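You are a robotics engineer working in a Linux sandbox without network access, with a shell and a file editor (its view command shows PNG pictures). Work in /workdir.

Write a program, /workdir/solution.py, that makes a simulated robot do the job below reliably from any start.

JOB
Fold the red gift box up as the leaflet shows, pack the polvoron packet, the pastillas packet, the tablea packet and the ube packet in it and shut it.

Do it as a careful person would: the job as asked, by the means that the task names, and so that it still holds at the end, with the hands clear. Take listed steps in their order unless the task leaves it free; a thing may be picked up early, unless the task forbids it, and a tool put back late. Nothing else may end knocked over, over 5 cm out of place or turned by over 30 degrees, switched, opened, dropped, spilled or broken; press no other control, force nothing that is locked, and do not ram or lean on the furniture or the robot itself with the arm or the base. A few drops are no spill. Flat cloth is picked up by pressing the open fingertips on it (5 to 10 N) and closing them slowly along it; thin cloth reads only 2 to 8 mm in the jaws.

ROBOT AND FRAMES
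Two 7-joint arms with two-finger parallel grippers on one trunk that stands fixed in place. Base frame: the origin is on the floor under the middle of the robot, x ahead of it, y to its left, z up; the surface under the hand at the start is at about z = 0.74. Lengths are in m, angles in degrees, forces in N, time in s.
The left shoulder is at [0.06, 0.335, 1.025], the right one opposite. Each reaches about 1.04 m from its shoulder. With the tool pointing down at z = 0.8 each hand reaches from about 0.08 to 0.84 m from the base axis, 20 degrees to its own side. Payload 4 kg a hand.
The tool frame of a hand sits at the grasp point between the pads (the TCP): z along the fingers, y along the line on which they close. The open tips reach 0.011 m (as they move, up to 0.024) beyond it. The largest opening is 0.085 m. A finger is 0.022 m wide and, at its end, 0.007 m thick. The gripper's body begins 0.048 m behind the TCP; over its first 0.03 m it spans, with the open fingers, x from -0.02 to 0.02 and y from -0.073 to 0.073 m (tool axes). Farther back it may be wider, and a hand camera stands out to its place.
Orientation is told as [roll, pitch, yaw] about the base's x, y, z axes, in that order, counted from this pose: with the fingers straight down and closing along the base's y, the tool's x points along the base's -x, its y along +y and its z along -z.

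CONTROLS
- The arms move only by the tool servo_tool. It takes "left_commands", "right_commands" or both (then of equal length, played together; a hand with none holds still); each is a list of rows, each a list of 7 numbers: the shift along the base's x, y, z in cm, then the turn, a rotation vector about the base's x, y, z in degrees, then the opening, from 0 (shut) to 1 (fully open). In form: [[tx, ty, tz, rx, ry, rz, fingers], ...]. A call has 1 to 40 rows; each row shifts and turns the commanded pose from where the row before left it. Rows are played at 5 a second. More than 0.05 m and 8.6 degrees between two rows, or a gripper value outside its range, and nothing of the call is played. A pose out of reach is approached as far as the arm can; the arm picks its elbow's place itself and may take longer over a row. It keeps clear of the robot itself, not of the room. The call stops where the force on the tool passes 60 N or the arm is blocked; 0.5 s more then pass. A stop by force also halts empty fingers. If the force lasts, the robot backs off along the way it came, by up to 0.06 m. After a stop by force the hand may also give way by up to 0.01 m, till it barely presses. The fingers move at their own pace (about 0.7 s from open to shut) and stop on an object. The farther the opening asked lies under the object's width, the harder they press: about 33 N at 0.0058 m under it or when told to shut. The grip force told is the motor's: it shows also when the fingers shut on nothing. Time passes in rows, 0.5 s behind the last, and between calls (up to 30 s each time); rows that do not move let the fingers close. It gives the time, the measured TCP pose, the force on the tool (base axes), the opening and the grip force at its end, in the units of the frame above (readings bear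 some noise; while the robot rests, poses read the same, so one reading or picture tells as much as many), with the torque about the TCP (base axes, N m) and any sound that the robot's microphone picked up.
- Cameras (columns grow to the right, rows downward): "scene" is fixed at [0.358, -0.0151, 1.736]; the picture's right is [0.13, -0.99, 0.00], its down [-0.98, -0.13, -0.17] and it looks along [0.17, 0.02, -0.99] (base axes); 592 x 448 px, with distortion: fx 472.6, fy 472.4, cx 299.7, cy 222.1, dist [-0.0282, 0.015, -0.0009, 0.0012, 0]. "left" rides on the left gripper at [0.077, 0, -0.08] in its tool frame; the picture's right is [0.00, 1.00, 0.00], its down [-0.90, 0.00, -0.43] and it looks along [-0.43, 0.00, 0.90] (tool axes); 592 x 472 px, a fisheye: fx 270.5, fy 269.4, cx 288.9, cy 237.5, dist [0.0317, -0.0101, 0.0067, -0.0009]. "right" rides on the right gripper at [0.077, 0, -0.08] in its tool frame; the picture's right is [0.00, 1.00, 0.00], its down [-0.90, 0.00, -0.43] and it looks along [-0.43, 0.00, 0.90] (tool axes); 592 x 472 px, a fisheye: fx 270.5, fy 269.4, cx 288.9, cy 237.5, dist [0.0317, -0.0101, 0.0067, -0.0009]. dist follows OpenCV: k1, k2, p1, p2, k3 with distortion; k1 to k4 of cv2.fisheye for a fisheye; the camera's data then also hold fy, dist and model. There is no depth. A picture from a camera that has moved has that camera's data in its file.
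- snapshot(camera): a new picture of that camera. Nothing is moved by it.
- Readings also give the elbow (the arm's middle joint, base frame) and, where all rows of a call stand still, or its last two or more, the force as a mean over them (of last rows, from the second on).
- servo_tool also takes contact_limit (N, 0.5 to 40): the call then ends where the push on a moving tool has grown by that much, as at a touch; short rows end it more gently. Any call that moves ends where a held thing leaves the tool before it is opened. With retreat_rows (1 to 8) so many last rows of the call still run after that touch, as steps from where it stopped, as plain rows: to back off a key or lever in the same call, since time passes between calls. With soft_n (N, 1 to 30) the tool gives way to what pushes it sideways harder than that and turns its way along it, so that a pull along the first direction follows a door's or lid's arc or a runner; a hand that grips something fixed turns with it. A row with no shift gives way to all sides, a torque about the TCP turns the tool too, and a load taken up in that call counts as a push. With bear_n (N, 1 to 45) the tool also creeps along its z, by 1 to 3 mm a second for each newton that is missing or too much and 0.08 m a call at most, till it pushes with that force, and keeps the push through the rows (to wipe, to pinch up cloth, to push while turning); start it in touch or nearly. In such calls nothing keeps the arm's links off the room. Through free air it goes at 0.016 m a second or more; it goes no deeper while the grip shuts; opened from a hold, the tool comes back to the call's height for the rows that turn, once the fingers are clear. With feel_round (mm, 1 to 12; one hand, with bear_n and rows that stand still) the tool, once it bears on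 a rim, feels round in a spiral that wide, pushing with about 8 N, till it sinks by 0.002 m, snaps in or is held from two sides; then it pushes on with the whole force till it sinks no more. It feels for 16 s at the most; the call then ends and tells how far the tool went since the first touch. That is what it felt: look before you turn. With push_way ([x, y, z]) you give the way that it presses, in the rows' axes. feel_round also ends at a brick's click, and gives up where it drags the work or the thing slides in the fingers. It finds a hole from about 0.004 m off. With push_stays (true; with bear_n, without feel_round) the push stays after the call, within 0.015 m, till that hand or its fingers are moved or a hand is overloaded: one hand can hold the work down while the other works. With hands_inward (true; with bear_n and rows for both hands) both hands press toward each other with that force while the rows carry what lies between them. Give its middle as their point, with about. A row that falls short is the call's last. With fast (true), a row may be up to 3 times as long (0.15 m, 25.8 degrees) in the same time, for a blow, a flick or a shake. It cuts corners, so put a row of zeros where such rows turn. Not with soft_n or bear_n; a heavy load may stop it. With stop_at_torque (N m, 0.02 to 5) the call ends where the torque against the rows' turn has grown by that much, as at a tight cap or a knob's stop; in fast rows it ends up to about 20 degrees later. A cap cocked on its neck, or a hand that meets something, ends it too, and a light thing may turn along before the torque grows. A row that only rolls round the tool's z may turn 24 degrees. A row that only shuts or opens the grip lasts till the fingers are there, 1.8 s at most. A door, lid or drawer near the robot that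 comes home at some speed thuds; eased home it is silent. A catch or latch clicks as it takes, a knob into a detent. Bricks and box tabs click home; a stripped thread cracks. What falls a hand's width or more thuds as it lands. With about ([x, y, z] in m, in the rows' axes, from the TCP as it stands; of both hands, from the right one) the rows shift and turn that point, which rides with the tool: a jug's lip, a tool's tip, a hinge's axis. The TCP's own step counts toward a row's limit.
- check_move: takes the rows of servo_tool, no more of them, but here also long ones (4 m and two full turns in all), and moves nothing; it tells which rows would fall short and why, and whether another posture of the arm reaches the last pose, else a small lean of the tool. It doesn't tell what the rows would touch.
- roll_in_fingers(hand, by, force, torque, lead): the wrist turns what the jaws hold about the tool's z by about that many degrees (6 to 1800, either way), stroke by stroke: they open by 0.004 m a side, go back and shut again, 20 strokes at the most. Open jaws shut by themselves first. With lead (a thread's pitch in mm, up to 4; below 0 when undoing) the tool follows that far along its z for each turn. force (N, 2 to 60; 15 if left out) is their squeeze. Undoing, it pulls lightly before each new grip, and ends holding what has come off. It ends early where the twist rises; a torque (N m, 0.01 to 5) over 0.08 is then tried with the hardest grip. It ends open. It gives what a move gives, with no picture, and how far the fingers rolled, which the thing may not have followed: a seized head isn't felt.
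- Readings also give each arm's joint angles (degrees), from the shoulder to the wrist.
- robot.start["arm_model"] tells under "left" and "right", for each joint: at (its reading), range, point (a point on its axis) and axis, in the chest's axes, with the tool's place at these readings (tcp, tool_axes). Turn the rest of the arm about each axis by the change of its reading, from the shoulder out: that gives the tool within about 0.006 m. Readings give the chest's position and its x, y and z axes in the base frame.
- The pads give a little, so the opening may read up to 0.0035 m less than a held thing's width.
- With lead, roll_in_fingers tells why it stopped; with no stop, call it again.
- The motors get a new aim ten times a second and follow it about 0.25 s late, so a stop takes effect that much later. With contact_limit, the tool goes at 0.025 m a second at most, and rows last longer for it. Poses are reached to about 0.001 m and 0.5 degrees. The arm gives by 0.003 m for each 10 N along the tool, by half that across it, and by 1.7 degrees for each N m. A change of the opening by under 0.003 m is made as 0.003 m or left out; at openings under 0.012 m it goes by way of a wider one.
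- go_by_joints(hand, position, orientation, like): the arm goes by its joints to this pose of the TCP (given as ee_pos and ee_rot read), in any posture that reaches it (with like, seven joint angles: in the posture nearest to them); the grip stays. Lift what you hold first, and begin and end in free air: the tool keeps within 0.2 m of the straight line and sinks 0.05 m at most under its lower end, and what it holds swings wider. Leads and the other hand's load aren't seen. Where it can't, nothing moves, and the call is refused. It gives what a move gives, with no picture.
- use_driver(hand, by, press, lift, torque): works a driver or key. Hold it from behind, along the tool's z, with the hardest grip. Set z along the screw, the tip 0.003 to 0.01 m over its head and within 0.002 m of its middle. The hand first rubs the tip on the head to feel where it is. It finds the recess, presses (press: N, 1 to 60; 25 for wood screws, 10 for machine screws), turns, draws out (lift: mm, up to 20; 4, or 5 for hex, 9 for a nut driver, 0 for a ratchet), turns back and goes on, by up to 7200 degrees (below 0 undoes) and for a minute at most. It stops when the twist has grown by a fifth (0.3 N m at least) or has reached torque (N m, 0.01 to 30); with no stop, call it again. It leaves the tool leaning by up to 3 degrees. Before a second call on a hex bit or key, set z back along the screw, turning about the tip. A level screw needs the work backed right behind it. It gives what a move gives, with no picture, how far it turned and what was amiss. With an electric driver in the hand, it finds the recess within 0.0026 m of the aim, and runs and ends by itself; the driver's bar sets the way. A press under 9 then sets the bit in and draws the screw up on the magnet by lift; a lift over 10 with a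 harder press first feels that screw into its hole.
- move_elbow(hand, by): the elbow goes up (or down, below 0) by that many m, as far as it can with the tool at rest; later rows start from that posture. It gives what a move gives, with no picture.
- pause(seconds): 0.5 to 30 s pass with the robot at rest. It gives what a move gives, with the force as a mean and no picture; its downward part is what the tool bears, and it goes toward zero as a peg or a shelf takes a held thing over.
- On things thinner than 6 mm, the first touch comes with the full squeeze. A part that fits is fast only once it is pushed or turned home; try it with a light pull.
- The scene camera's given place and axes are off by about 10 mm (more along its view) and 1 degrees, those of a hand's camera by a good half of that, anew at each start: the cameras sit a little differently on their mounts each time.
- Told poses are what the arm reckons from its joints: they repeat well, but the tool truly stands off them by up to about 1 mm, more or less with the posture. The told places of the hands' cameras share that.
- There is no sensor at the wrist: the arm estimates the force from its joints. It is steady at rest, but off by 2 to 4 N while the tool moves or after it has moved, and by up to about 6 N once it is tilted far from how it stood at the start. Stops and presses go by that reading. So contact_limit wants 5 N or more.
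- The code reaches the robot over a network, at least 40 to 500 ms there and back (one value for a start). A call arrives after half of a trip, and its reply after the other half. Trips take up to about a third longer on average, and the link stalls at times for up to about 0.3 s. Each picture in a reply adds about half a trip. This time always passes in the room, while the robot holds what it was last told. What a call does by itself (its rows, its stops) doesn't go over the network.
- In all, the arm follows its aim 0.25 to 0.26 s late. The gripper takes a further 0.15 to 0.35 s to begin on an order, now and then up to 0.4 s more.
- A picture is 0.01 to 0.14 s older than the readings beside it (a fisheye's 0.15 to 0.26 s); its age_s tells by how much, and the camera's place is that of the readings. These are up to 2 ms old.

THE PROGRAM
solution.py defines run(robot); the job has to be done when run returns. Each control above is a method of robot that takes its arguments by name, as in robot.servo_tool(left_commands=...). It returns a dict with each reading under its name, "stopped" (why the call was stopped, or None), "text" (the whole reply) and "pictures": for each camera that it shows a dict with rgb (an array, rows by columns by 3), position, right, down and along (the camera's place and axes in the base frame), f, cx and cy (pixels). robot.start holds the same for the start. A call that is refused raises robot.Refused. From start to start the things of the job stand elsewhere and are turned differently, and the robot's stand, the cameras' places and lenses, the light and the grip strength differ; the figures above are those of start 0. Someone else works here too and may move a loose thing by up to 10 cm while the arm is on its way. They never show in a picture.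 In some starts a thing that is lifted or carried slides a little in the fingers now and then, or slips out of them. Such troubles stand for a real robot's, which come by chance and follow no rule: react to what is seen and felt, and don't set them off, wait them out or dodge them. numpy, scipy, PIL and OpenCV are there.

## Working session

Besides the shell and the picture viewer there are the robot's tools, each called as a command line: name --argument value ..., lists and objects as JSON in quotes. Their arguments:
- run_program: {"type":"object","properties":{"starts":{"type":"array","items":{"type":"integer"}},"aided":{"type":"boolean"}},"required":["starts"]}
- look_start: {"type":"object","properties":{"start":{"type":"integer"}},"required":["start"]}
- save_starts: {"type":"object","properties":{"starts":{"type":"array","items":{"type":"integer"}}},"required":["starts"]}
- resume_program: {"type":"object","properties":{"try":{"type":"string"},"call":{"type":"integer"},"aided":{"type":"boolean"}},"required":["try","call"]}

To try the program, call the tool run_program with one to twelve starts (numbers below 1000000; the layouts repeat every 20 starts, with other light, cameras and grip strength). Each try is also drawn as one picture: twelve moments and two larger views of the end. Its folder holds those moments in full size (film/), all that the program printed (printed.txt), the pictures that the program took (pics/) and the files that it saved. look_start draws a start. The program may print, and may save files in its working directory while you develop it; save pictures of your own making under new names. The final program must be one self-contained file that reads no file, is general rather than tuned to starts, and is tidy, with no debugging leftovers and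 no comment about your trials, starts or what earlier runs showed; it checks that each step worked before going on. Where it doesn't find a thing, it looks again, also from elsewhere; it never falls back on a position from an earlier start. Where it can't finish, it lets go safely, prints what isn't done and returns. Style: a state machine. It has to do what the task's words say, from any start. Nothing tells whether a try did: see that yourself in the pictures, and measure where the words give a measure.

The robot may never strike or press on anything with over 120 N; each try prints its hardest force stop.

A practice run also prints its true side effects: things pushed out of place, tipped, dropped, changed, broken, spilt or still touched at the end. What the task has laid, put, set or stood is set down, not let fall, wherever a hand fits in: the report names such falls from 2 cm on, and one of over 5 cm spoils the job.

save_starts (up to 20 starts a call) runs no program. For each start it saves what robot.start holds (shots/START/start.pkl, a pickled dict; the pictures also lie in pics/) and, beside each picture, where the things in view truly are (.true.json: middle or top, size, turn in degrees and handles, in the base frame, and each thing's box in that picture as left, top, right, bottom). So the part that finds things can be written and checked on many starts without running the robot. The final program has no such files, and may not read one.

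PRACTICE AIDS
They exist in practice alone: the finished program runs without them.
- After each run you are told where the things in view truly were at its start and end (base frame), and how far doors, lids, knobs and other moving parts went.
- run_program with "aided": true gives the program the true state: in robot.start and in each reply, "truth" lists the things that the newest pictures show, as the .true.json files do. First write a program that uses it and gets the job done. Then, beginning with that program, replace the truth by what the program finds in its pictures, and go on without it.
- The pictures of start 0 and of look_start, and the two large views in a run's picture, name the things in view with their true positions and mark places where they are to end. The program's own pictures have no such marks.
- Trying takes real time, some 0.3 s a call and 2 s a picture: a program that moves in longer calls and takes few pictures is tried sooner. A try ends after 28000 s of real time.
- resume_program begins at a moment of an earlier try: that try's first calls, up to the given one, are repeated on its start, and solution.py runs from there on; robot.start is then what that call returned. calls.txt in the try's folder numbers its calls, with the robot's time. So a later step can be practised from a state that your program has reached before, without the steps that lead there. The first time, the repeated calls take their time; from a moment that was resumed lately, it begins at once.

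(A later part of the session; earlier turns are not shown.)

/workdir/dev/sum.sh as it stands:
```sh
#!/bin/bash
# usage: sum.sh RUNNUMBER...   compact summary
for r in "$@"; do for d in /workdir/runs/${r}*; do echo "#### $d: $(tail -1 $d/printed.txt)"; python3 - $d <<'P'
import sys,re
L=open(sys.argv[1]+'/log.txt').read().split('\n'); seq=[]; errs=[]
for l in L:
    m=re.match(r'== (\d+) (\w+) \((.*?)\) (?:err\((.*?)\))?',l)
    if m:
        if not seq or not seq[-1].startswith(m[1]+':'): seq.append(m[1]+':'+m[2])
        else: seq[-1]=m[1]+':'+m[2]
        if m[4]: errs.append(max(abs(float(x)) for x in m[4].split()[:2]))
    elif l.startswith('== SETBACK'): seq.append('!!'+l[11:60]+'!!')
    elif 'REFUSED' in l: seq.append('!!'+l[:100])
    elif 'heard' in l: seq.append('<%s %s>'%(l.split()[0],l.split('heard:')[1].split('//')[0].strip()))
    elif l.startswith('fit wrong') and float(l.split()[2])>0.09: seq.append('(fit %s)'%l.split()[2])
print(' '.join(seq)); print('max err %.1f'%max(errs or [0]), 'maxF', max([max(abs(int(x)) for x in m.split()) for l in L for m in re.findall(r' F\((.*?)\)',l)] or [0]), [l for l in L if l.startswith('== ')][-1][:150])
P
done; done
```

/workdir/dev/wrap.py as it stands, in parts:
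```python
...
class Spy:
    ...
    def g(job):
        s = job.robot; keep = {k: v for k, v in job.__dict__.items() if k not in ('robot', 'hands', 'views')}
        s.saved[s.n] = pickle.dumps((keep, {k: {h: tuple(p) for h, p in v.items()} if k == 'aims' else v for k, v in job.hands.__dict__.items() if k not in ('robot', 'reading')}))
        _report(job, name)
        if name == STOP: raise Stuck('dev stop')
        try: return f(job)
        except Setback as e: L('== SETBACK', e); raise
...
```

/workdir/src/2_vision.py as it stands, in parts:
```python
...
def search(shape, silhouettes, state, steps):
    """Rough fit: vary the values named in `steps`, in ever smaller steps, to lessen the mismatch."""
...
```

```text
truly, at the end (base frame, m): red gift box right wall top middle [0.492, -0.079, 0.805], turned to 88.0 degrees (shut 90.0, open 0.0); red gift box left wall top middle [0.499, 0.101, 0.805], turned to 84.6 degrees (shut 90.0, open 0.0); red gift box right outer wall middle [0.492, -0.082, 0.773], turned to 89.6 degrees (shut 90.0, open 0.0); red gift box left outer wall middle [0.499, 0.105, 0.773], turned to 89.6 degrees (shut 90.0, open 0.0); red gift box right lid wing middle [0.493, -0.071, 0.779], turned to 89.1 degrees (shut 90.0, open 0.0); red gift box right inner wall middle [0.492, -0.075, 0.774], turned to 91.4 degrees (shut 90.0, open 0.0); red gift box left lid wing middle [0.499, 0.093, 0.779], turned to 91.2 degrees (shut 90.0, open 0.0); red gift box left inner wall middle [0.499, 0.098, 0.774], turned to 94.7 degrees (shut 90.0, open 0.0); red gift box lid middle [0.496, 0.011, 0.802], turned to 91.1 degrees (shut 90.0, open 0.0); red gift box back wall middle [0.554, 0.009, 0.773], turned to 91.2 degrees (shut 90.0, open 0.0);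 red gift box tuck flap middle [0.439, 0.013, 0.772], turned to 88.5 degrees (shut 90.0, open 0.0); red gift box front wall middle [0.436, 0.014, 0.773], turned to 89.2 degrees (shut 90.0, open 0.0)
truly, parts that move: red gift box left inner wall turns from 90 (shut) to 0 (open) degrees: 0 at the start, 0 to 109.6 on the way, 94.7 at the end; red gift box left front ear turns from 90 (shut) to 0 (open) degrees: -0 at the start, -0 to 165.3 on the way, 89.5 at the end; red gift box left wall top turns from 90 (shut) to 0 (open) degrees: 0 at the start, 0 to 98.4 on the way, 84.6 at the end; red gift box left outer wall turns from 90 (shut) to 0 (open) degrees: -0 at the start, -0 to 90.4 on the way, 89.6 at the end; red gift box right inner wall turns from 90 (shut) to 0 (open) degrees: 0 at the start, 0 to 110 on the way, 91.4 at the end; red gift box right back ear turns from 90 (shut) to 0 (open) degrees: 0 at the start, -3.4 to 162.4 on the way, 89.5 at the end; red gift box right wall top turns from 90 (shut) to 0 (open) degrees: 0 at the start, 0 to 98.4 on the way, 88 at the end; red gift box right outer wall turns from 90 (shut) to 0 (open) degrees: -0 at the start, -0 to 90.4 on the way, 89.6 at the end
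pack: the packet is not in the fingers
The box is folded, packed and shut.

start 26: the program ran to its end; ended at 742 s after 362 calls; force stops 0; side effects: none; picture: runs/066_start26/film.png
truly, at the start (base frame, m): red gift box middle [0.534, -0.063, 0.741], turned -71.0 degrees; polvoron packet middle [0.523, 0.215, 0.751], turned -93.0 degrees; red gift box inside top [0.538, -0.061, 0.743], turned -71.0 degrees; pastillas packet middle [0.631, 0.227, 0.75], turned -77.0 degrees; tablea packet middle [0.49, -0.368, 0.752], turned -122.0 degrees; ube packet middle [0.602, -0.356, 0.749], turned -96.0 degrees; red gift box left inner wall middle [0.471, 0.121, 0.741], turned to 0.0 degrees (shut 90.0, open 0.0); red gift box right front ear middle [0.488, -0.202, 0.741], turned to -0.0 degrees (shut 90.0, open 0.0); red gift box left wall top middle [0.482, 0.088, 0.741], turned to 0.0 degrees (shut 90.0, open 0.0); red gift box left back ear middle [0.581, 0.076, 0.741], turned to 0.0 degrees (shut 90.0, open 0.0); red gift box left outer wall middle [0.493, 0.055, 0.741], turned to -0.0 degrees (shut 90.0, open 0.0); red gift box right wall top middle [0.586, -0.214, 0.741], turned to 0.0 degrees (shut 90.0, open 0.0); red gift box right inner wall middle [0.597, -0.246, 0.741], turned to 0.0 degrees (shut 90.0, open 0.0); red gift box right outer wall middle [0.575, -0.181, 0.741], turned to -0.0 degrees (shut 90.0, open 0.0); red gift box left lid wing middle [0.67, 0.096, 0.741], turned to 0.0 degrees (shut 90.0, open 0.0); red gift box front wall middle [0.449, -0.092, 0.741], turned to 0.0 degrees (shut 90.0, open 0.0)
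truly, at the end (base frame, m): red gift box right wall top middle [0.477, -0.094, 0.805], turned to 86.2 degrees (shut 90.0, open 0.0); red gift box left wall top middle [0.475, 0.087, 0.805], turned to 88.7 degrees (shut 90.0, open 0.0); red gift box right outer wall middle [0.477, -0.097, 0.773], turned to 89.6 degrees (shut 90.0, open 0.0); red gift box left outer wall middle [0.475, 0.09, 0.773], turned to 89.6 degrees (shut 90.0, open 0.0); red gift box right lid wing middle [0.477, -0.085, 0.779], turned to 90.8 degrees (shut 90.0, open 0.0); red gift box right inner wall middle [0.477, -0.09, 0.774], turned to 93.2 degrees (shut 90.0, open 0.0); red gift box left lid wing middle [0.476, 0.077, 0.779], turned to 92.1 degrees (shut 90.0, open 0.0); red gift box left inner wall middle [0.475, 0.083, 0.774], turned to 90.6 degrees (shut 90.0, open 0.0); red gift box lid middle [0.476, -0.004, 0.802], turned to 91.2 degrees (shut 90.0, open 0.0); red gift box tuck flap middle [0.42, -0.004, 0.772], turned to 88.4 degrees (shut 90.0, open 0.0); red gift box front wall middle [0.417, -0.004, 0.773], turned to 89.3 degrees (shut 90.0, open 0.0); red gift box back wall middle [0.534, -0.003, 0.773], turned to 91.1 degrees (shut 90.0, open 0.0)
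truly, parts that move: red gift box left inner wall turns from 90 (shut) to 0 (open) degrees: 0 at the start, -0.1 to 100.7 on the way, 90.6 at the end; red gift box right front ear turns from 90 (shut) to 0 (open) degrees: -0 at the start, -0 to 160.6 on the way, 89.5 at the end; red gift box left wall top turns from 90 (shut) to 0 (open) degrees: 0 at the start, -0.1 to 98.7 on the way, 88.7 at the end; red gift box left back ear turns from 90 (shut) to 0 (open) degrees: 0 at the start, -13.2 to 159.5 on the way, 89.5 at the end; red gift box left outer wall turns from 90 (shut) to 0 (open) degrees: -0 at the start, -0 to 90.4 on the way, 89.6 at the end; red gift box right wall top turns from 90 (shut) to 0 (open) degrees: 0 at the start, -0.1 to 99.1 on the way, 86.2 at the end; red gift box right inner wall turns from 90 (shut) to 0 (open) degrees: 0 at the start, 0 to 110 on the way, 93.2 at the end; red gift box right outer wall turns from 90 (shut) to 0 (open) degrees: -0 at the start, -0 to 90.4 on the way, 89.6 at the end
pack: the packet is not in the fingers
The box is folded, packed and shut.

start 27: the program ran to its end; ended at 709 s after 353 calls; force stops 0; side effects: none; picture: runs/066_start27/film.png
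truly, at the start (base frame, m): red gift box middle [0.511, -0.038, 0.741], turned -70.0 degrees; polvoron packet middle [0.496, 0.303, 0.751], turned -105.0 degrees; red gift box inside top [0.515, -0.036, 0.743], turned -70.0 degrees; pastillas packet middle [0.647, 0.299, 0.75], turned -88.0 degrees; tablea packet middle [0.495, -0.328, 0.752], turned -54.0 degrees; ube packet middle [0.648, -0.307, 0.749], turned -89.0 degrees; red gift box left inner wall middle [0.444, 0.145, 0.741], turned to 0.0 degrees (shut 90.0, open 0.0); red gift box left wall top middle [0.456, 0.112, 0.741], turned to 0.0 degrees (shut 90.0, open 0.0); red gift box left back ear middle [0.555, 0.102, 0.741], turned to 0.0 degrees (shut 90.0, open 0.0); red gift box left outer wall middle [0.468, 0.08, 0.741], turned to -0.0 degrees (shut 90.0, open 0.0); red gift box right front ear middle [0.467, -0.177, 0.741], turned to -0.0 degrees (shut 90.0, open 0.0); red gift box left lid wing middle [0.644, 0.123, 0.741], turned to 0.0 degrees (shut 90.0, open 0.0); red gift box front wall middle [0.426, -0.069, 0.741], turned to 0.0 degrees (shut 90.0, open 0.0); red gift box right outer wall middle [0.554, -0.155, 0.741], turned to -0.0 degrees (shut 90.0, open 0.0); red gift box left front ear middle [0.387, 0.041, 0.741], turned to -0.0 degrees (shut 90.0, open 0.0); red gift box right wall top middle [0.565, -0.188, 0.741], turned to 0.0 degrees (shut 90.0, open 0.0)
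truly, at the end (base frame, m): red gift box right wall top middle [0.495, -0.085, 0.805], turned to 88.8 degrees (shut 90.0, open 0.0); red gift box left wall top middle [0.494, 0.096, 0.805], turned to 86.6 degrees (shut 90.0, open 0.0); red gift box right outer wall middle [0.495, -0.088, 0.773], turned to 89.6 degrees (shut 90.0, open 0.0); red gift box left outer wall middle [0.494, 0.099, 0.773], turned to 89.6 degrees (shut 90.0, open 0.0); red gift box right lid wing middle [0.496, -0.076, 0.779], turned to 89.9 degrees (shut 90.0, open 0.0); red gift box right inner wall middle [0.495, -0.081, 0.774], turned to 90.5 degrees (shut 90.0, open 0.0); red gift box left lid wing middle [0.495, 0.087, 0.779], turned to 91.5 degrees (shut 90.0, open 0.0); red gift box left inner wall middle [0.494, 0.092, 0.774], turned to 92.7 degrees (shut 90.0, open 0.0); red gift box lid middle [0.495, 0.006, 0.802], turned to 91.1 degrees (shut 90.0, open 0.0); red gift box back wall middle [0.553, 0.006, 0.773], turned to 91.1 degrees (shut 90.0, open 0.0); red gift box tuck flap middle [0.438, 0.005, 0.772], turned to 88.4 degrees (shut 90.0, open 0.0); red gift box front wall middle [0.435, 0.005, 0.773], turned to 89.2 degrees (shut 90.0, open 0.0)
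truly, parts that move: red gift box left inner wall turns from 90 (shut) to 0 (open) degrees: 0 at the start, 0 to 109.7 on the way, 92.7 at the end; red gift box left wall top turns from 90 (shut) to 0 (open) degrees: 0 at the start, 0 to 98.7 on the way, 86.6 at the end; red gift box left back ear turns from 90 (shut) to 0 (open) degrees: 0 at the start, -12.2 to 157.9 on the way, 89.5 at the end; red gift box left outer wall turns from 90 (shut) to 0 (open) degrees: -0 at the start, -0 to 90.4 on the way, 89.6 at the end; red gift box right front ear turns from 90 (shut) to 0 (open) degrees: -0 at the start, -0 to 163.3 on the way, 89.5 at the end; red gift box left lid wing turns from 90 (shut) to 0 (open) degrees: 0 at the start, -0.7 to 171.6 on the way, 91.5 at the end; red gift box front wall turns from 90 (shut) to 0 (open) degrees: 0 at the start, 0 to 128.1 on the way, 89.2 at the end; red gift box right outer wall turns from 90 (shut) to 0 (open) degrees: -0 at the start, -0.4 to 90.4 on the way, 89.6 at the end
pack: the packet is not in the fingers
pack: the packet is not in the fingers
The box is folded, packed and shut.

start 28: the program ran to its end; ended at 759 s after 374 calls; force stops 0; side effects: none; picture: runs/066_start28/film.png
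truly, at the start (base frame, m): red gift box middle [0.485, -0.081, 0.741], turned -80.0 degrees; polvoron packet middle [0.447, 0.241, 0.751], turned -118.0 degrees; red gift box inside top [0.489, -0.08, 0.743], turned -80.0 degrees; pastillas packet middle [0.568, 0.211, 0.75], turned -94.0 degrees; tablea packet middle [0.443, -0.353, 0.752], turned -104.0 degrees; ube packet middle [0.563, -0.381, 0.749], turned -69.0 degrees; red gift box left inner wall middle [0.45, 0.11, 0.741], turned to 0.0 degrees (shut 90.0, open 0.0); red gift box left wall top middle [0.456, 0.076, 0.741], turned to 0.0 degrees (shut 90.0, open 0.0); red gift box right inner wall middle [0.52, -0.272, 0.741], turned to 0.0 degrees (shut 90.0, open 0.0); red gift box left back ear middle [0.552, 0.049, 0.741], turned to 0.0 degrees (shut 90.0, open 0.0); red gift box left outer wall middle [0.463, 0.042, 0.741], turned to -0.0 degrees (shut 90.0, open 0.0); red gift box right wall top middle [0.514, -0.238, 0.741], turned to 0.0 degrees (shut 90.0, open 0.0); red gift box left lid wing middle [0.643, 0.055, 0.741], turned to 0.0 degrees (shut 90.0, open 0.0); red gift box right outer wall middle [0.508, -0.204, 0.741], turned to -0.0 degrees (shut 90.0, open 0.0); red gift box right front ear middle [0.419, -0.212, 0.741], turned to -0.0 degrees (shut 90.0, open 0.0); red gift box right back ear middle [0.594, -0.179, 0.741], turned to 0.0 degrees (shut 90.0, open 0.0)
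truly, at the end (base frame, m): red gift box left wall top middle [0.479, 0.087, 0.804], turned to 90.8 degrees (shut 90.0, open 0.0); red gift box right wall top middle [0.478, -0.094, 0.805], turned to 86.9 degrees (shut 90.0, open 0.0); red gift box left outer wall middle [0.479, 0.09, 0.773], turned to 89.6 degrees (shut 90.0, open 0.0); red gift box right outer wall middle [0.478, -0.097, 0.773], turned to 89.6 degrees (shut 90.0, open 0.0); red gift box left lid wing middle [0.48, 0.078, 0.779], turned to 91.0 degrees (shut 90.0, open 0.0); red gift box left inner wall middle [0.479, 0.083, 0.773], turned to 88.5 degrees (shut 90.0, open 0.0); red gift box right lid wing middle [0.479, -0.085, 0.779], turned to 91.0 degrees (shut 90.0, open 0.0); red gift box right inner wall middle [0.478, -0.09, 0.774], turned to 92.4 degrees (shut 90.0, open 0.0); red gift box lid middle [0.479, -0.004, 0.802], turned to 91.5 degrees (shut 90.0, open 0.0); red gift box back wall middle [0.537, -0.004, 0.773], turned to 90.7 degrees (shut 90.0, open 0.0); red gift box tuck flap middle [0.422, -0.003, 0.772], turned to 88.1 degrees (shut 90.0, open 0.0); red gift box front wall middle [0.419, -0.003, 0.773], turned to 89.7 degrees (shut 90.0, open 0.0); box leaflet middle [0.893, -0.086, 0.873], turned -89.0 degrees
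truly, parts that move: red gift box left inner wall turns from 90 (shut) to 0 (open) degrees: 0 at the start, 0 to 99.8 on the way, 88.5 at the end; red gift box left wall top turns from 90 (shut) to 0 (open) degrees: 0 at the start, 0 to 98.3 on the way, 90.8 at the end; red gift box right inner wall turns from 90 (shut) to 0 (open) degrees: 0 at the start, 0 to 110.3 on the way, 92.4 at the end; red gift box left back ear turns from 90 (shut) to 0 (open) degrees: 0 at the start, -12.8 to 160.2 on the way, 89.5 at the end; red gift box left outer wall turns from 90 (shut) to 0 (open) degrees: -0 at the start, -0 to 90.4 on the way, 89.6 at the end; red gift box right wall top turns from 90 (shut) to 0 (open) degrees: 0 at the start, 0 to 97.8 on the way, 86.9 at the end; red gift box left lid wing turns from 90 (shut) to 0 (open) degrees: 0 at the start, -1.2 to 172 on the way, 91 at the end; red gift box right outer wall turns from 90 (shut) to 0 (open) degrees: -0 at the start, -0.1 to 90.4 on the way, 89.6 at the end
back: the back ear is not in the fingers
The box is folded, packed and shut.

start 29: the program ran to its end; ended at 684 s after 338 calls; force stops 0; side effects: none; picture: runs/066_start29/film.png
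truly, at the start (base frame, m): red gift box middle [0.433, 0.035, 0.741], turned -105.0 degrees; polvoron packet middle [0.463, 0.344, 0.751], turned -96.0 degrees; red gift box inside top [0.437, 0.034, 0.743], turned -105.0 degrees; pastillas packet middle [0.591, 0.296, 0.75], turned -116.0 degrees; tablea packet middle [0.444, -0.277, 0.752], turned -122.0 degrees; ube packet middle [0.556, -0.255, 0.749], turned -78.0 degrees; red gift box left inner wall middle [0.482, 0.223, 0.741], turned to 0.0 degrees (shut 90.0, open 0.0); red gift box left wall top middle [0.474, 0.19, 0.741], turned to 0.0 degrees (shut 90.0, open 0.0); red gift box left outer wall middle [0.465, 0.156, 0.741], turned to -0.0 degrees (shut 90.0, open 0.0); red gift box left back ear middle [0.549, 0.125, 0.741], turned to 0.0 degrees (shut 90.0, open 0.0); red gift box left front ear middle [0.376, 0.17, 0.741], turned to -0.0 degrees (shut 90.0, open 0.0); red gift box right back ear middle [0.49, -0.1, 0.741], turned to 0.0 degrees (shut 90.0, open 0.0); red gift box right lid wing middle [0.581, -0.112, 0.741], turned to 0.0 degrees (shut 90.0, open 0.0); red gift box right inner wall middle [0.384, -0.153, 0.741], turned to 0.0 degrees (shut 90.0, open 0.0); red gift box right wall top middle [0.393, -0.12, 0.741], turned to 0.0 degrees (shut 90.0, open 0.0); red gift box right outer wall middle [0.402, -0.086, 0.741], turned to -0.0 degrees (shut 90.0, open 0.0)
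truly, at the end (base frame, m): red gift box middle [0.488, 0.003, 0.741], turned -90.0 degrees; red gift box left wall top middle [0.488, 0.094, 0.805], turned to 85.5 degrees (shut 90.0, open 0.0); red gift box right wall top middle [0.487, -0.087, 0.805], turned to 87.8 degrees (shut 90.0, open 0.0); red gift box left outer wall middle [0.488, 0.097, 0.773], turned to 89.6 degrees (shut 90.0, open 0.0); red gift box right outer wall middle [0.487, -0.09, 0.773], turned to 89.6 degrees (shut 90.0, open 0.0); red gift box left lid wing middle [0.489, 0.085, 0.779], turned to 91.5 degrees (shut 90.0, open 0.0); red gift box left inner wall middle [0.488, 0.09, 0.774], turned to 93.8 degrees (shut 90.0, open 0.0); red gift box right lid wing middle [0.488, -0.078, 0.779], turned to 91.3 degrees (shut 90.0, open 0.0); red gift box right inner wall middle [0.487, -0.083, 0.774], turned to 91.5 degrees (shut 90.0, open 0.0); red gift box lid middle [0.488, 0.003, 0.802], turned to 91.1 degrees (shut 90.0, open 0.0); red gift box back wall middle [0.546, 0.003, 0.773], turned to 91.2 degrees (shut 90.0, open 0.0); red gift box tuck flap middle [0.431, 0.004, 0.772], turned to 88.5 degrees (shut 90.0, open 0.0); red gift box front wall middle [0.428, 0.004, 0.773], turned to 89.2 degrees (shut 90.0, open 0.0); box leaflet middle [0.88, 0.032, 0.873], turned -80.0 degrees
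truly, parts that move: red gift box left inner wall turns from 90 (shut) to 0 (open) degrees: 0 at the start, 0 to 110.2 on the way, 93.8 at the end; red gift box left wall top turns from 90 (shut) to 0 (open) degrees: 0 at the start, 0 to 97.4 on the way, 85.5 at the end; red gift box left outer wall turns from 90 (shut) to 0 (open) degrees: -0 at the start, -0 to 90.4 on the way, 89.6 at the end; red gift box left back ear turns from 90 (shut) to 0 (open) degrees: 0 at the start, -32.1 to 155.5 on the way, 89.5 at the end; red gift box left front ear turns from 90 (shut) to 0 (open) degrees: -0 at the start, -0 to 164.2 on the way, 89.5 at the end; red gift box right back ear turns from 90 (shut) to 0 (open) degrees: 0 at the start, -10.6 to 160 on the way, 89.5 at the end; red gift box right lid wing turns from 90 (shut) to 0 (open) degrees: 0 at the start, -1.1 to 171.6 on the way, 91.3 at the end; red gift box right inner wall turns from 90 (shut) to 0 (open) degrees: 0 at the start, -0.1 to 109.1 on the way, 91.5 at the end
pack: the pastillas packet is not where it was
The box is folded, packed and shut.
```

```bash
cd /workdir; dev/sum.sh 066 | cut -c1-520; awk '/^== [0-9]+ sides/{f=1} f' runs/066_start21/log.txt | cut -c1-200 | head -70
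```

```text
#### /workdir/runs/066_start20: The box is folded, packed and shut.
0:survey 19:front 40:back 75:ears 104:ears 125:sides <155 click, click> 166:sides <184 click, click> 193:pack !!the packet is not in the fingers!! 205:pack 225:pack 242:pack !!the packet is not in the fingers!! 256:pack 270:pack 287:flaps 304:flaps 316:shut 350:end
max err 1.2 maxF 37 == 350 end (483 -5 -0.4) err(-1.1 -0.5 -0.4) Lid 91/91 T 89/88 LWg 103/92 RWg 96/92
#### /workdir/runs/066_start21: Not finished: the box is not to be made out; stopped at the step 'sides'.
0:survey 19:front 40:back 75:ears 104:ears 125:sides (fit 0.237) (fit 0.221) (fit 0.237) 207:end
max err 71.9 maxF 30 == 207 end (488 -4 0.3) err(-54.0 71.9 53.3) F 65/62 B 64/70 Lid -18/-15 LFE 92/78 LBE 83/72 LW 1/9 LI -1/5 RFE 85/79 RBE 83/82 RW 1/50 RR 0/13 RI 1/6
#### /workdir/runs/066_start22: The box is folded, packed and shut.
0:survey 19:front 41:back 77:ears 106:ears 127:sides <154 click, click> 165:sides <183 click, click> 192:pack 209:pack 226:pack !!the packet is not in the fingers!! 240:pack 254:pack 268:flaps 293:flaps 305:shut 339:end
max err 1.8 maxF 29 == 339 end (479 -1 0.2) err(-0.2 -0.1 0.2) Lid 92/91 T 89/88 LWg 95/91 RWg 70/90
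#### /workdir/runs/066_start23: The box is folded, packed and shut.
0:survey 19:front 40:back !!the back ear is not in the fingers!! 62:back 97:ears 126:ears 147:sides <178 click, click> 188:sides <206 click, click> 214:pack 231:pack 248:pack 262:pack 276:flaps 294:flaps 306:shut 340:end
max err 1.6 maxF 43 == 340 end (486 1 2.9) err(0.9 0.9 -0.1) Lid 91/92 T 89/88 LWg 99/90 RWg 86/91
#### /workdir/runs/066_start24: The box is folded, packed and shut.
0:survey 19:front 41:back 76:ears 105:ears 126:sides <157 click, click> 167:sides <185 click, click> 194:pack 211:pack 228:pack 245:pack 262:flaps 287:flaps 299:shut 334:end
max err 3.0 maxF 40 == 334 end (479 -1 -0.5) err(0.8 -0.8 -0.5) Lid 90/91 T 89/88 LWg 98/92 RWg 90/92
#### /workdir/runs/066_start25: The box is folded, packed and shut.
0:survey 19:front 40:back 75:ears 104:ears 125:sides <156 click, click> 163:sides <181 click, click> 190:pack !!the packet is not in the fingers!! 202:pack 222:pack 242:pack 256:pack 273:flaps 290:flaps 302:shut 336:end
max err 2.1 maxF 30 == 336 end (495 13 -2.5) err(-0.7 2.0 -0.5) Lid 91/91 T 89/88 LWg 87/91 RWg 45/89
#### /workdir/runs/066_start26: The box is folded, packed and shut.
0:survey 19:front 46:back 81:ears 102:ears 132:sides <165 click, click> 175:sides <194 click, click> 202:pack 219:pack 236:pack 250:pack !!the packet is not in the fingers!! 262:pack 274:pack 291:flaps 316:flaps 328:shut 362:end
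max err 1.5 maxF 44 == 362 end (476 -3 0.8) err(-0.4 0.9 -0.2) Lid 91/91 T 89/88 LWg 88/92 RWg 88/91
#### /workdir/runs/066_start27: The box is folded, packed and shut.
0:survey 19:front 40:back 75:ears 104:ears 125:sides <154 click, click> 164:sides <184 click, click> 192:pack 209:pack 229:pack !!the packet is not in the fingers!! 241:pack !!the packet is not in the fingers!! 258:pack 272:pack 289:flaps 306:flaps 318:shut 353:end
max err 1.2 maxF 34 == 353 end (494 7 0.8) err(-0.9 1.0 0.8) Lid 91/91 T 89/88 LWg 101/92 RWg 45/90
#### /workdir/runs/066_start28: The box is folded, packed and shut.
0:survey 19:front 40:back !!the back ear is not in the fingers!! 62:back 98:ears 127:ears 148:sides <193 click, click> 203:sides <229 click, click> 238:pack 255:pack 275:pack 289:pack 303:flaps 328:flaps 340:shut 374:end
max err 1.9 maxF 46 == 374 end (479 -5 -0.1) err(0.3 -0.9 -0.1) Lid 91/92 T 89/88 LWg 99/91 RWg 88/91
#### /workdir/runs/066_start29: The box is folded, packed and shut.
0:survey 19:front 40:back 75:ears 104:ears 125:sides <153 click, click> 163:sides <181 click, click> 189:pack 206:pack !!the pastillas packet is not where it was!! 218:pack 238:pack 252:pack 261:pack 275:flaps 292:flaps 304:shut 338:end
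max err 1.3 maxF 31 == 338 end (488 4 -0.4) err(-0.5 1.0 -0.4) Lid 91/91 T 89/88 LWg 79/92 RWg 91/91
== 125 sides (488 -4 0.3) err(-1.0 -0.1 0.3) F 65/63 B 64/63 Lid -18/-16 LFE 92/84 LBE 83/80 RFE 85/84 RBE 83/82
126 check every row is in reach
127 check every row is in reach
128 take_front:716  R(-38 -93 101) F(-3 -2 0) w50 j136,-20,-13,73 box(0 1 -0)  
129 take_front:717  R(-41 -81 45) F(-1 -2 0) w50 j136,-14,-24,70 box(0 1 -0)  
130 take_front:718  R(-41 -81 46) F(-2 -2 2) w3 j136,-14,-24,70 box(0 -0 -0)  
131 hold_front_upright:801  R(-40 -60 51) F(-1 -2 4) w3 j112,-9,22,70 box(0 -1 -0) B 64 F 90 
132 take_ears:822  L(95 2 112) F(2 -1 -2) w40 j126,-76,-54,42 g0 box(0 -1 -0)  
133 take_ears:823  L(94 1 51) F(1 -0 -3) w40 j128,-64,-60,31 g0 box(0 -1 -0)  
134 take_ears:824  L(91 1 51) F(1 -1 -3) w3 j127,-65,-60,31 g26 box(0 -1 -0) LBE 89 LFE 89 
135 take_ears:826  L(89 0 43) F(2 -1 14) w3 j110,-106,-44,81 g26 box(0 -1 -0) B 80 LBE 91 LFE 92 
136 force_down:603  L(88 -0 42) F(2 -3 19) w3 j110,-105,-44,80 g26 box(0 -1 -0) B 82 
137 force_down:603  L(88 -1 33) F(3 -5 22) w3 j110,-104,-43,79 g26 box(-1 -2 -0) B 91 F 92 
138 force_down:603  L(88 -1 31) F(3 -5 25) w3 j110,-104,-43,79 g26 box(-1 -2 -0)  
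139 take_ears:829  L(90 -2 33) F(2 0 -1) w3 j110,-105,-43,80 g26 box(0 -2 -0) tilt1  
140 leave_front:724  R(-60 -59 136) F(-1 -1 -1) w50 j109,-11,36,72 box(0 -2 -0) tilt1 LBE 90 LFE 90 
141 curl_side:868  L(-96 -3 38) F(1 -0 0) w3 j116,-97,-30,75 box(-0 -1 2) tilt10 B 85 F 64 LFE 84 LW 9 
142 curl_side:869  R(265 0 125) F(1 -4 -1) w0 j102,23,50,168 box(1 1 3) tilt10 LBE 88 
143 curl_side:870  R(222 -1 44) F(2 -2 1) w0 j106,41,41,156 box(1 1 3) tilt10  
144 curl_side:871  L(-90 -2 35) F(-2 -1 1) w3 j111,-105,-42,80 box(2 1 2) tilt1 LW 1 RI 8 RR 8 RW 15 
145 curl_side:872  R(135 -0 103) F(2 -2 1) w75 j105,40,43,131 box(2 1 2) RBE 90 RFE 91 RI 6 RR 6 RW 90 
146 curl_side:873  R(81 1 77) F(0 -3 5) w58 j98,44,50,117 box(2 1 2) RFE 96 RI 54 RR 45 
147 seat_tabs:884  R(78 2 38) F(0 -0 12) w59 j94,48,53,112 box(4 1 3) B 87 RFE 89 RI 99 RR 22 RW 89 
148 seat_tabs:886  R(80 2 38) F(-2 1 9) w56 j95,48,53,112 box(4 1 3)  
149 seat_tabs:886  R(81 1 38) F(-4 1 6) w55 j95,48,53,112 box(4 1 3)  
150 seat_tabs:886  R(81 1 38) F(-5 1 6) w55 j95,48,53,112 box(5 -0 3)  
151 seat_tabs:886  R(83 1 38) F(-7 -0 6) w55 j95,48,53,112 box(6 -0 3) LBE 86 
152 seat_tabs:886  R(83 1 38) F(-7 -0 6) w54 j95,48,53,112 box(6 -0 3)  
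153 seat_tabs:888  R(82 1 38) F(0 -4 6) w55 j96,49,51,112 box(6 -0 3)  stopped in row 7 (right hand): the held thing left the tool; the commanded pose is now the measured one
154 seat_tabs:888  L(-87 -4 35) F(2 -1 -2) w3 j110,-106,-43,82 R(81 3 35) F(-1 -5 10) w59 j96,49,50,112 box(6 -0 3)  stopped in row 4 (right hand): the held thing left the tool; the commanded pose is 
155 seat_tabs:888  L(-88 -4 35) F(0 -2 -1) w3 j110,-106,-43,82 R(82 3 34) F(-3 -2 10) w59 j97,49,50,112 box(7 -0 3)  stopped in row 3 (right hand): the held thing left the tool; the commanded pose is 
156 seat_tabs:888  L(-87 -5 35) F(2 1 -2) w3 j110,-106,-43,82 R(83 3 34) F(-3 -3 10) w60 j96,49,50,112 box(8 -0 3)  stopped in row 3 (right hand): the held thing left the tool; the commanded pose is n
157 seat_tabs:888  L(-87 -5 35) F(2 -1 -1) w3 j110,-106,-43,82 R(83 3 34) F(-3 -5 10) w60 j96,49,50,112 box(8 -0 3) LBE 85 stopped in row 3 (right hand): the held thing left the tool; the commanded po
158 seat_tabs:888  L(-87 -5 35) F(3 -1 -1) w3 j110,-106,-42,82 R(84 4 34) F(-3 -3 9) w60 j97,49,49,112 box(9 -0 3)  stopped in row 3 (right hand): the held thing left the tool; the commanded pose is n
159 seat_tabs:888  L(-86 -6 35) F(2 0 -2) w3 j110,-106,-43,82 R(84 4 34) F(-4 -3 9) w61 j96,48,50,112 box(9 -0 4)  stopped in row 3 (right hand): the held thing left the tool; the commanded pose is no
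160 seat_tabs:888  L(-86 -6 35) F(2 -1 -2) w3 j110,-106,-42,82 R(85 4 33) F(-4 -3 9) w62 j96,48,50,112 box(10 -0 4)  stopped in row 3 (right hand): the held thing left the tool; the commanded pose is 
161 seat_tabs:888  L(-86 -5 35) F(2 0 -2) w3 j110,-106,-43,82 R(84 4 35) F(-4 -3 6) w60 j96,48,50,112 box(9 -0 4)  stopped in row 3 (right hand): the held thing left the tool; the commanded pose is no
162 seat_tabs:888  L(-86 -4 35) F(6 -4 1) w4 j110,-106,-42,82 R(86 3 35) F(-9 3 7) w60 j95,48,52,113 box(10 -0 3)  
163 seat_tabs:890  R(94 -0 80) F(2 -2 0) w40 j94,43,57,116 box(-0 1 2) LBE 89 RBE 88 RFE 84 RI 70 RR 30 RW 77 stopped in row 6 (right hand): the held thing left the tool; the commanded pose is now the
164 seat_tabs:890  L(-90 -2 34) F(-3 -0 2) w3 j110,-106,-43,81 R(89 -0 114) F(0 -0 -1) w0 j92,41,61,118 box(1 -1 1) RBE 85 RI 66 RR 27 RW 55 
165 seat_tabs:892  R(88 0 97) F(-0 -0 3) w0 j93,42,59,117 box(1 -1 1) RI 79 RR 33 RW 52 
166 seat_tabs:893  R(83 -0 95) F(-2 -7 29) w0 j94,42,58,117 box(1 -1 1) RFE 94 RI 81 RR 31 RW 57 
167 seat_tabs:894  R(100 -10 150) F(0 0 -1) w0 j93,38,64,120 box(1 -1 1) RI 61 RR 25 
168 gather_side:878  R(142 0 108) F(1 -4 -0) w85 j108,33,36,148 box(1 -1 1) RFE 84 RW 50 
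169 gather_side:879  R(84 1 76) F(3 -1 5) w61 j98,39,47,121 box(1 -2 1) RBE 88 RI 76 RR 10 RW 74 
170 seat_tabs:884  R(81 2 41) F(4 -4 18) w62 j95,43,50,116 box(-0 -2 1) LBE 90 RI 99 RR 7 RW 76 
171 seat_tabs:886  R(81 2 41) F(1 -3 15) w62 j95,43,50,116 box(-0 -2 1)  
172 seat_tabs:886  R(81 2 41) F(-2 -1 13) w62 j95,43,50,116 box(-0 -2 1) RFE 82 RI 97 RR 9 
173 seat_tabs:886  R(82 2 41) F(-4 -1 10) w62 j95,43,50,116 box(-0 -2 1)  
174 seat_tabs:886  R(84 2 41) F(-5 -1 10) w62 j95,43,50,116 box(1 -2 1) RW 75 
175 seat_tabs:886  R(84 2 41) F(-5 -1 10) w62 j95,43,50,116 box(2 -2 1)  
176 seat_tabs:888  R(86 2 38) F(-4 -0 3) w65 j96,43,49,116 box(3 -2 1) LBE 88 RFE 84 RI 92 RR 14 
177 seat_tabs:890  R(89 1 115) F(-3 2 -10) w63 j92,37,59,121 box(13 -3 -0) tilt20 LBE 84 LI 3 LR 4 LW 12 RFE 78 RR 10 RW 56 
178 seat_tabs:892  R(89 -0 97) F(-2 2 -8) w63 j94,38,56,119 box(9 -3 -0) tilt15 LBE 86 LW 10 RW 60 
179 seat_tabs:893  R(89 -0 81) F(-1 1 -5) w63 j94,40,54,118 box(6 -3 -0) tilt11 LBE 88 LI 2 LR 2 LW 7 RI 95 RW 63 
180 seat_tabs:894  [l F(8 -4 14)] R(94 -11 148) F(-7 3 -15) w61 j93,34,61,122 box(22 -8 -3) tilt27 LBE 77 LI 5 LR 7 LW 15 RBE 86 RR 4 RW 48 
181 gather_side:878  R(142 -1 107) F(1 -3 1) w85 j108,29,34,153 box(4 6 4) tilt1 LBE 86 LR 1 LW 1 RI 60 RR 13 RW 40 
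182 gather_side:879  R(83 0 73) F(1 -2 -2) w63 j98,34,45,125 box(3 6 4) tilt1 LBE 88 RBE 89 RFE 84 RI 84 RR 4 RW 76 
183 seat_tabs:884  R(81 2 41) F(5 -5 18) w62 j94,39,49,119 box(-0 6 3) tilt1 B 90 RI 99 RR 7 
184 seat_tabs:886  R(82 3 41) F(3 -3 15) w63 j95,39,49,119 box(-0 6 3) RFE 82 
185 seat_tabs:886  R(82 2 41) F(-0 -2 10) w63 j95,38,48,120 box(-0 6 3) tilt1 RR 8 
186 seat_tabs:886  R(83 2 41) F(-2 -2 10) w63 j95,38,48,120 box(-0 5 3) tilt1 RI 97 
187 seat_tabs:886  R(84 2 41) F(-3 -2 10) w63 j95,38,48,121 box(1 5 3) tilt1  
188 seat_tabs:886  R(85 2 41) F(-3 -2 10) w63 j96,38,47,121 box(2 5 3) tilt1 LI 1 
189 seat_tabs:888  R(86 1 37) F(-4 -2 2) w66 j96,38,46,120 box(5 3 3) RFE 87 RI 92 RR 14 
190 seat_tabs:890  R(88 0 115) F(-1 -1 -9) w61 j92,32,57,125 box(11 3 1) tilt19 LBE 84 LFE 78 LI 3 LR 4 LW 12 RFE 79 RR 5 RW 58 
191 seat_tabs:892  R(89 -1 97) F(-0 -2 -5) w61 j94,34,54,123 box(9 3 1) tilt14 LW 8 RI 94 RW 63 
192 seat_tabs:893  R(89 -0 80) F(-0 -2 -3) w62 j95,35,52,122 box(6 3 1) tilt9 LBE 87 LFE 81 LR 2 LW 5 RI 95 RW 66 
193 seat_tabs:894  [l F(3 -6 9)] R(97 -9 150) F(-6 3 -12) w61 j93,30,59,125 box(14 -2 -0) tilt31 LBE 82 LFE 78 LI 5 LR 7 LW 20 RBE 85 RR 14 RW 33 
194 let_go:849  L(-110 -17 124) F(0 -1 -2) w40 j110,-120,-49,94 box(16 -4 -0) tilt27 LBE 72 LR 3 LW 13 RBE 83 RI 103 RR 7 RW 38 
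```

```bash
cd /workdir; for s in 20 22 25 28; do echo "-- $s"; grep -h "curl_side:873\|seat_tabs:884\|gather_side:879\|curl_side:871" runs/066_start$s/log.txt | cut -c1-150; done; awk '/^== 104 ears/{f=1} /^== 125/{f=0} f' runs/066_start21/log.txt | cut -c1-170; ls runs/066_start21/film
```

```text
-- 20
145 curl_side:871  L(-91 -2 34) F(0 -1 -0) w3 j111,-107,-41,81 box(0 -2 -0) tilt1 F 91 LW 1 RI 8 RR 9 RW 13 
147 curl_side:873  R(82 0 74) F(2 -1 2) w56 j99,44,49,117 box(-1 -3 -0) RI 9 RR 93 
148 seat_tabs:884  R(80 1 32) F(1 -0 5) w30 j96,48,51,111 box(-1 -3 -0) B 90 RI 60 RR 99 
175 curl_side:871  R(-89 -16 64) F(-2 -2 1) w10 j107,53,43,101 box(2 0 0) tilt1 LI 7 LR 8 LW 14 
177 curl_side:873  L(83 0 73) F(0 -0 3) w55 j99,44,48,116 box(2 -1 0) LBE 90 LI 9 LR 93 
178 seat_tabs:884  L(82 1 32) F(3 0 5) w30 j96,48,51,110 box(2 -1 0) LI 60 LR 99 
-- 22
145 curl_side:871  L(-90 -2 35) F(-1 -0 1) w3 j106,-110,-42,83 box(-0 1 1) tilt1 B 91 LW 1 RI 8 RR 9 RW 12 
147 curl_side:873  R(82 0 73) F(-0 1 1) w56 j100,47,50,118 box(-1 -1 -0) LFE 91 RI 8 RR 94 
148 seat_tabs:884  R(80 0 31) F(-2 0 -2) w40 j98,51,52,112 box(1 -0 1) B 88 RI 55 RR 98 
174 curl_side:871  R(-91 -15 64) F(1 -0 -2) w10 j109,56,43,102 box(1 1 -0) tilt1 LI 8 LR 8 LW 13 
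176 curl_side:873  L(82 -1 75) F(1 0 2) w56 j95,38,47,118 box(1 0 -0) LBE 90 LI 9 LR 91 
177 seat_tabs:884  L(81 -1 32) F(1 0 4) w30 j91,42,51,113 box(1 0 -0) LI 60 LR 99 
-- 25
143 curl_side:871  R(-90 -2 34) F(-1 1 1) w3 j109,-108,-42,83 box(-1 -1 -0) tilt1 B 91 LI 8 LR 9 LW 11 RW 1 
145 curl_side:873  L(84 -1 74) F(-1 -0 3) w55 j97,44,50,119 box(-2 -1 -0) LI 9 LR 92 LW 90 
146 seat_tabs:884  L(81 -1 31) F(-3 0 2) w32 j94,48,52,114 box(-1 -1 -0) F 89 LI 62 LR 98 
172 curl_side:871  L(-90 -15 65) F(-1 0 1) w10 j104,53,45,106 box(0 -0 0) tilt1 RI 7 RR 8 RW 14 
174 curl_side:873  R(83 -0 73) F(-0 1 1) w55 j97,42,48,116 box(-1 -0 0) RBE 90 RI 10 RR 92 RW 90 
175 seat_tabs:884  R(80 -0 31) F(-2 1 2) w32 j93,45,51,111 box(0 -0 0) RI 62 RR 98 
-- 28
184 curl_side:871  L(-90 -3 34) F(-2 0 1) w3 j108,-108,-47,68 box(1 -1 0) tilt1 LW 1 RI 10 RR 12 RW 10 
186 curl_side:873  R(82 0 74) F(1 2 2) w55 j94,52,58,127 box(1 -2 0) RI 9 RR 92 RW 90 
187 seat_tabs:884  R(80 1 32) F(2 2 4) w30 j93,58,60,120 box(-0 -2 0) B 88 RI 62 RR 98 
220 curl_side:871  R(-91 -14 65) F(0 1 0) w10 j110,61,47,97 box(-1 -1 -0) tilt1 LI 7 LR 8 LW 14 
222 curl_side:873  L(82 -0 74) F(1 0 0) w55 j97,41,47,115 box(-1 -1 -0) LFE 90 LR 94 LW 90 
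223 seat_tabs:884  L(80 -1 30) F(2 1 2) w30 j93,45,51,110 box(-1 -2 -0) LI 62 LR 98 
== 104 ears (487 -4 0.2) err(-1.1 -0.0 0.2) F 63/63 B 65/64 Lid -17/-16 LFE 93/84 LBE 82/80 LWg -4/-1 RBE -10/-9
105 check every row is in reach
106 check every row is in reach
107 take_front:716  L(-40 -95 101) F(1 -3 -4) w50 j136,-18,-14,68 box(-0 1 -0)  
108 take_front:717  L(-40 -81 46) F(-0 -3 -2) w50 j136,-12,-25,65 box(-0 1 -0)  
109 take_front:718  L(-40 -81 47) F(-1 -2 -2) w3 j136,-13,-25,65 box(-0 1 -0)  
110 hold_front_upright:801  L(-39 -59 52) F(-1 -1 1) w3 j111,-9,22,69 box(1 0 -0) F 90 
111 fold_ear:792  R(194 101 50) F(1 -4 1) w0 j84,32,51,159 box(1 1 -0)  
112 fold_ear:793  R(135 99 24) F(2 -4 1) w0 j85,34,45,154 box(-0 1 -0) B 62 RBE -6 
113 fold_ear:794  R(58 42 51) F(3 -1 1) w0 j110,52,14,102 box(-0 1 -0) RBE 160 
114 fold_ear:796  R(155 30 120) F(1 -2 -1) w0 j104,34,40,140 box(1 0 -0) RBE 82 
115 fold_ear:792  R(153 -102 115) F(2 -3 0) w0 j131,42,19,115 box(1 0 -0)  
116 fold_ear:793  R(133 -92 54) F(1 -2 -1) w0 j133,55,2,100 box(1 0 -0)  
117 fold_ear:794  R(60 -32 54) F(1 -1 -2) w0 j96,36,50,126 box(1 0 -0) RFE 164 
118 fold_ear:796  R(141 -27 122) F(0 -1 -1) w0 j110,37,41,128 box(1 0 -0) RFE 84 
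119 fold_ears:808  L(-40 -80 47) F(-3 -0 2) w3 j136,-12,-24,65 box(-0 2 -0) F 64 
120 leave_front:724  L(-60 -94 131) F(1 -1 -2) w50 j136,-15,-8,68 box(-0 2 -0)  
121 unwind:576  L(-59 -94 310) F(1 -0 -2) w50 j118,10,34,44 box(-0 2 0)  
122 unwind:579  L(-226 -20 310) F(1 -2 -1) w50 j93,-8,68,84 box(-0 2 0)  
123 go_to:1143  L(-206 -0 177) F(0 0 0) w85 j105,-7,45,93 R(207 0 178) F(-1 -3 -0) w85 j104,-4,46,91 box(-0 2 0)  
fit wrong 0.047
00_0s.png
01_26s.png
02_43s.png
03_73s.png
04_100s.png
05_129s.png
06_154s.png
07_195s.png
08_242s.png
09_303s.png
10_358s.png
11_448s.png
```

View /workdir/runs/066_start21/film.png

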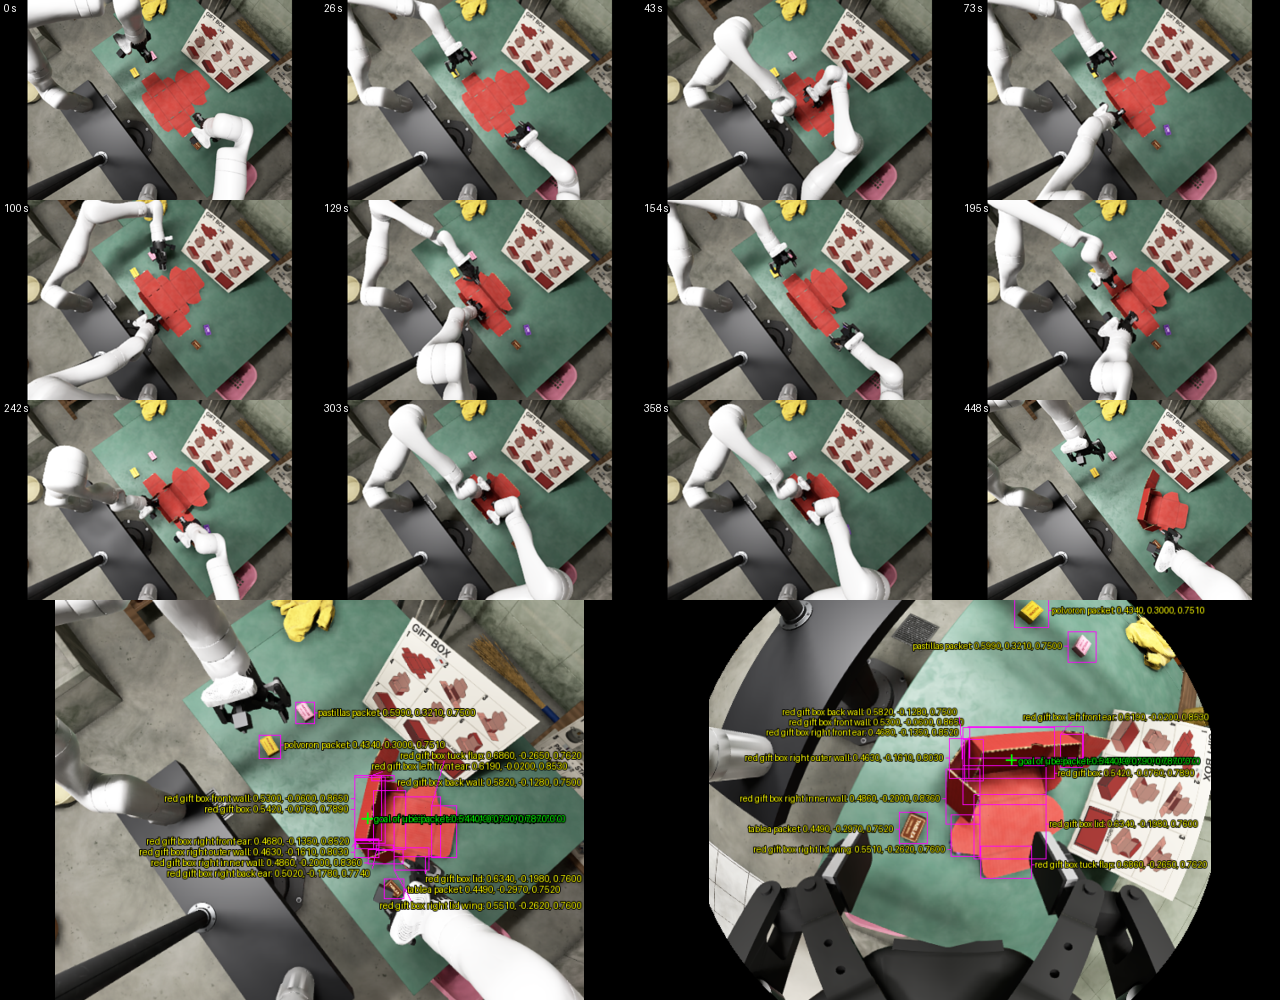

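```bash
cd /workdir; cat > dev/ears.py <<'E'
import sys,glob,re
for d in sorted(sum([glob.glob('/workdir/runs/%s*'%r) for r in sys.argv[1:]],[])):
    ang={}; out=[]; g=''; on=False
    try: L=open(d+'/log.txt').read().split('\n')
    except: continue
    for l in L:
        if l.startswith('==') or ':' not in l: continue
        tail=l.split('box(')[-1]
        for n,a in re.findall(r' (F|B|RR|LR) (-?\d+)',tail): ang[n]=int(a)
        fn=l.split()[1].split(':')[0]
        if fn=='take_ears':
            if not on: out=[]; on=True; k=0
            m=re.search(r' g(\d+)',l); g=m[1] if m else g
            last=l
        if on and fn in('leave_front','curl_side'):
            out.append('%s/%s'%(ang.get('F'),ang.get('B')))
        if on and fn=='seat_tabs':
            m=re.search(r'([LR])\((.*?)\) F.*?(box\(.*?\))',last)
            print(d[-11:],'g',g,m[1],m[2],m[3],' '.join(out)); on=False
E
python3 dev/ears.py 055 056 057 058 059 064 065 066
```

```text
064_start15 g 35 L 91 -3 36 box(2 -2 -0) 92/92 92/92 92/92 92/92 92/92 92/92 92/92
064_start17 g 36 R 90 -2 33 box(-1 -0 0) 92/92 92/92 92/92 92/92 91/92 91/92 91/92
064_start18 g 35 L 92 -2 35 box(2 0 0) 92/91 92/91 92/91 92/91 92/91 92/91 92/91
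064_start19 g 16 L 90 -2 32 box(1 -2 0) 92/92 92/92 92/92 92/92 90/91 90/91 90/91
/064_start4 g 40 L 90 -2 36 box(-0 0 -0) 92/92 92/92 92/92 92/92 92/92 92/92 92/92
065_start16 g 31 R 90 -2 33 box(2 -0 0) 91/92 91/92 91/92 91/92 91/92 91/92 91/92
066_start20 g 26 L 91 -2 33 box(1 -2 -0) 92/92 92/92 92/92 92/92 91/92 91/92 91/92
066_start21 g 26 L 90 -2 33 box(0 -2 -0) 92/91 64/85 64/85 64/85 64/85 64/85 64/85
066_start22 g 22 L 91 -2 34 box(0 1 1) 92/92 92/92 92/92 92/92 92/91 92/91 92/91
066_start23 g 40 L 90 -1 34 box(-0 -1 -1) 92/92 92/92 92/92 92/92 92/92 92/92 92/92
066_start24 g 31 L 90 -1 33 box(0 -2 0) 91/92 91/92 91/92 91/92 91/91 91/91 91/91
066_start25 g 18 R 91 -2 34 box(1 -1 -0) 91/92 91/92 91/92 91/92 91/91 91/91 91/91
066_start26 g 36 L 90 -2 32 box(1 -1 -0) 92/92 92/92 92/92 92/92 90/92 90/92 90/92
066_start27 g 34 R 90 -1 33 box(1 -0 0) 92/92 92/92 92/92 92/92 91/92 91/92 91/92
066_start28 g 32 L 90 -2 33 box(-0 -1 0) 91/92 91/92 91/92 91/92 91/92 91/92 91/92
066_start29 g 26 R 91 -2 33 box(2 -1 -0) 91/92 91/92 91/92 91/92 91/92 91/92 91/92
```

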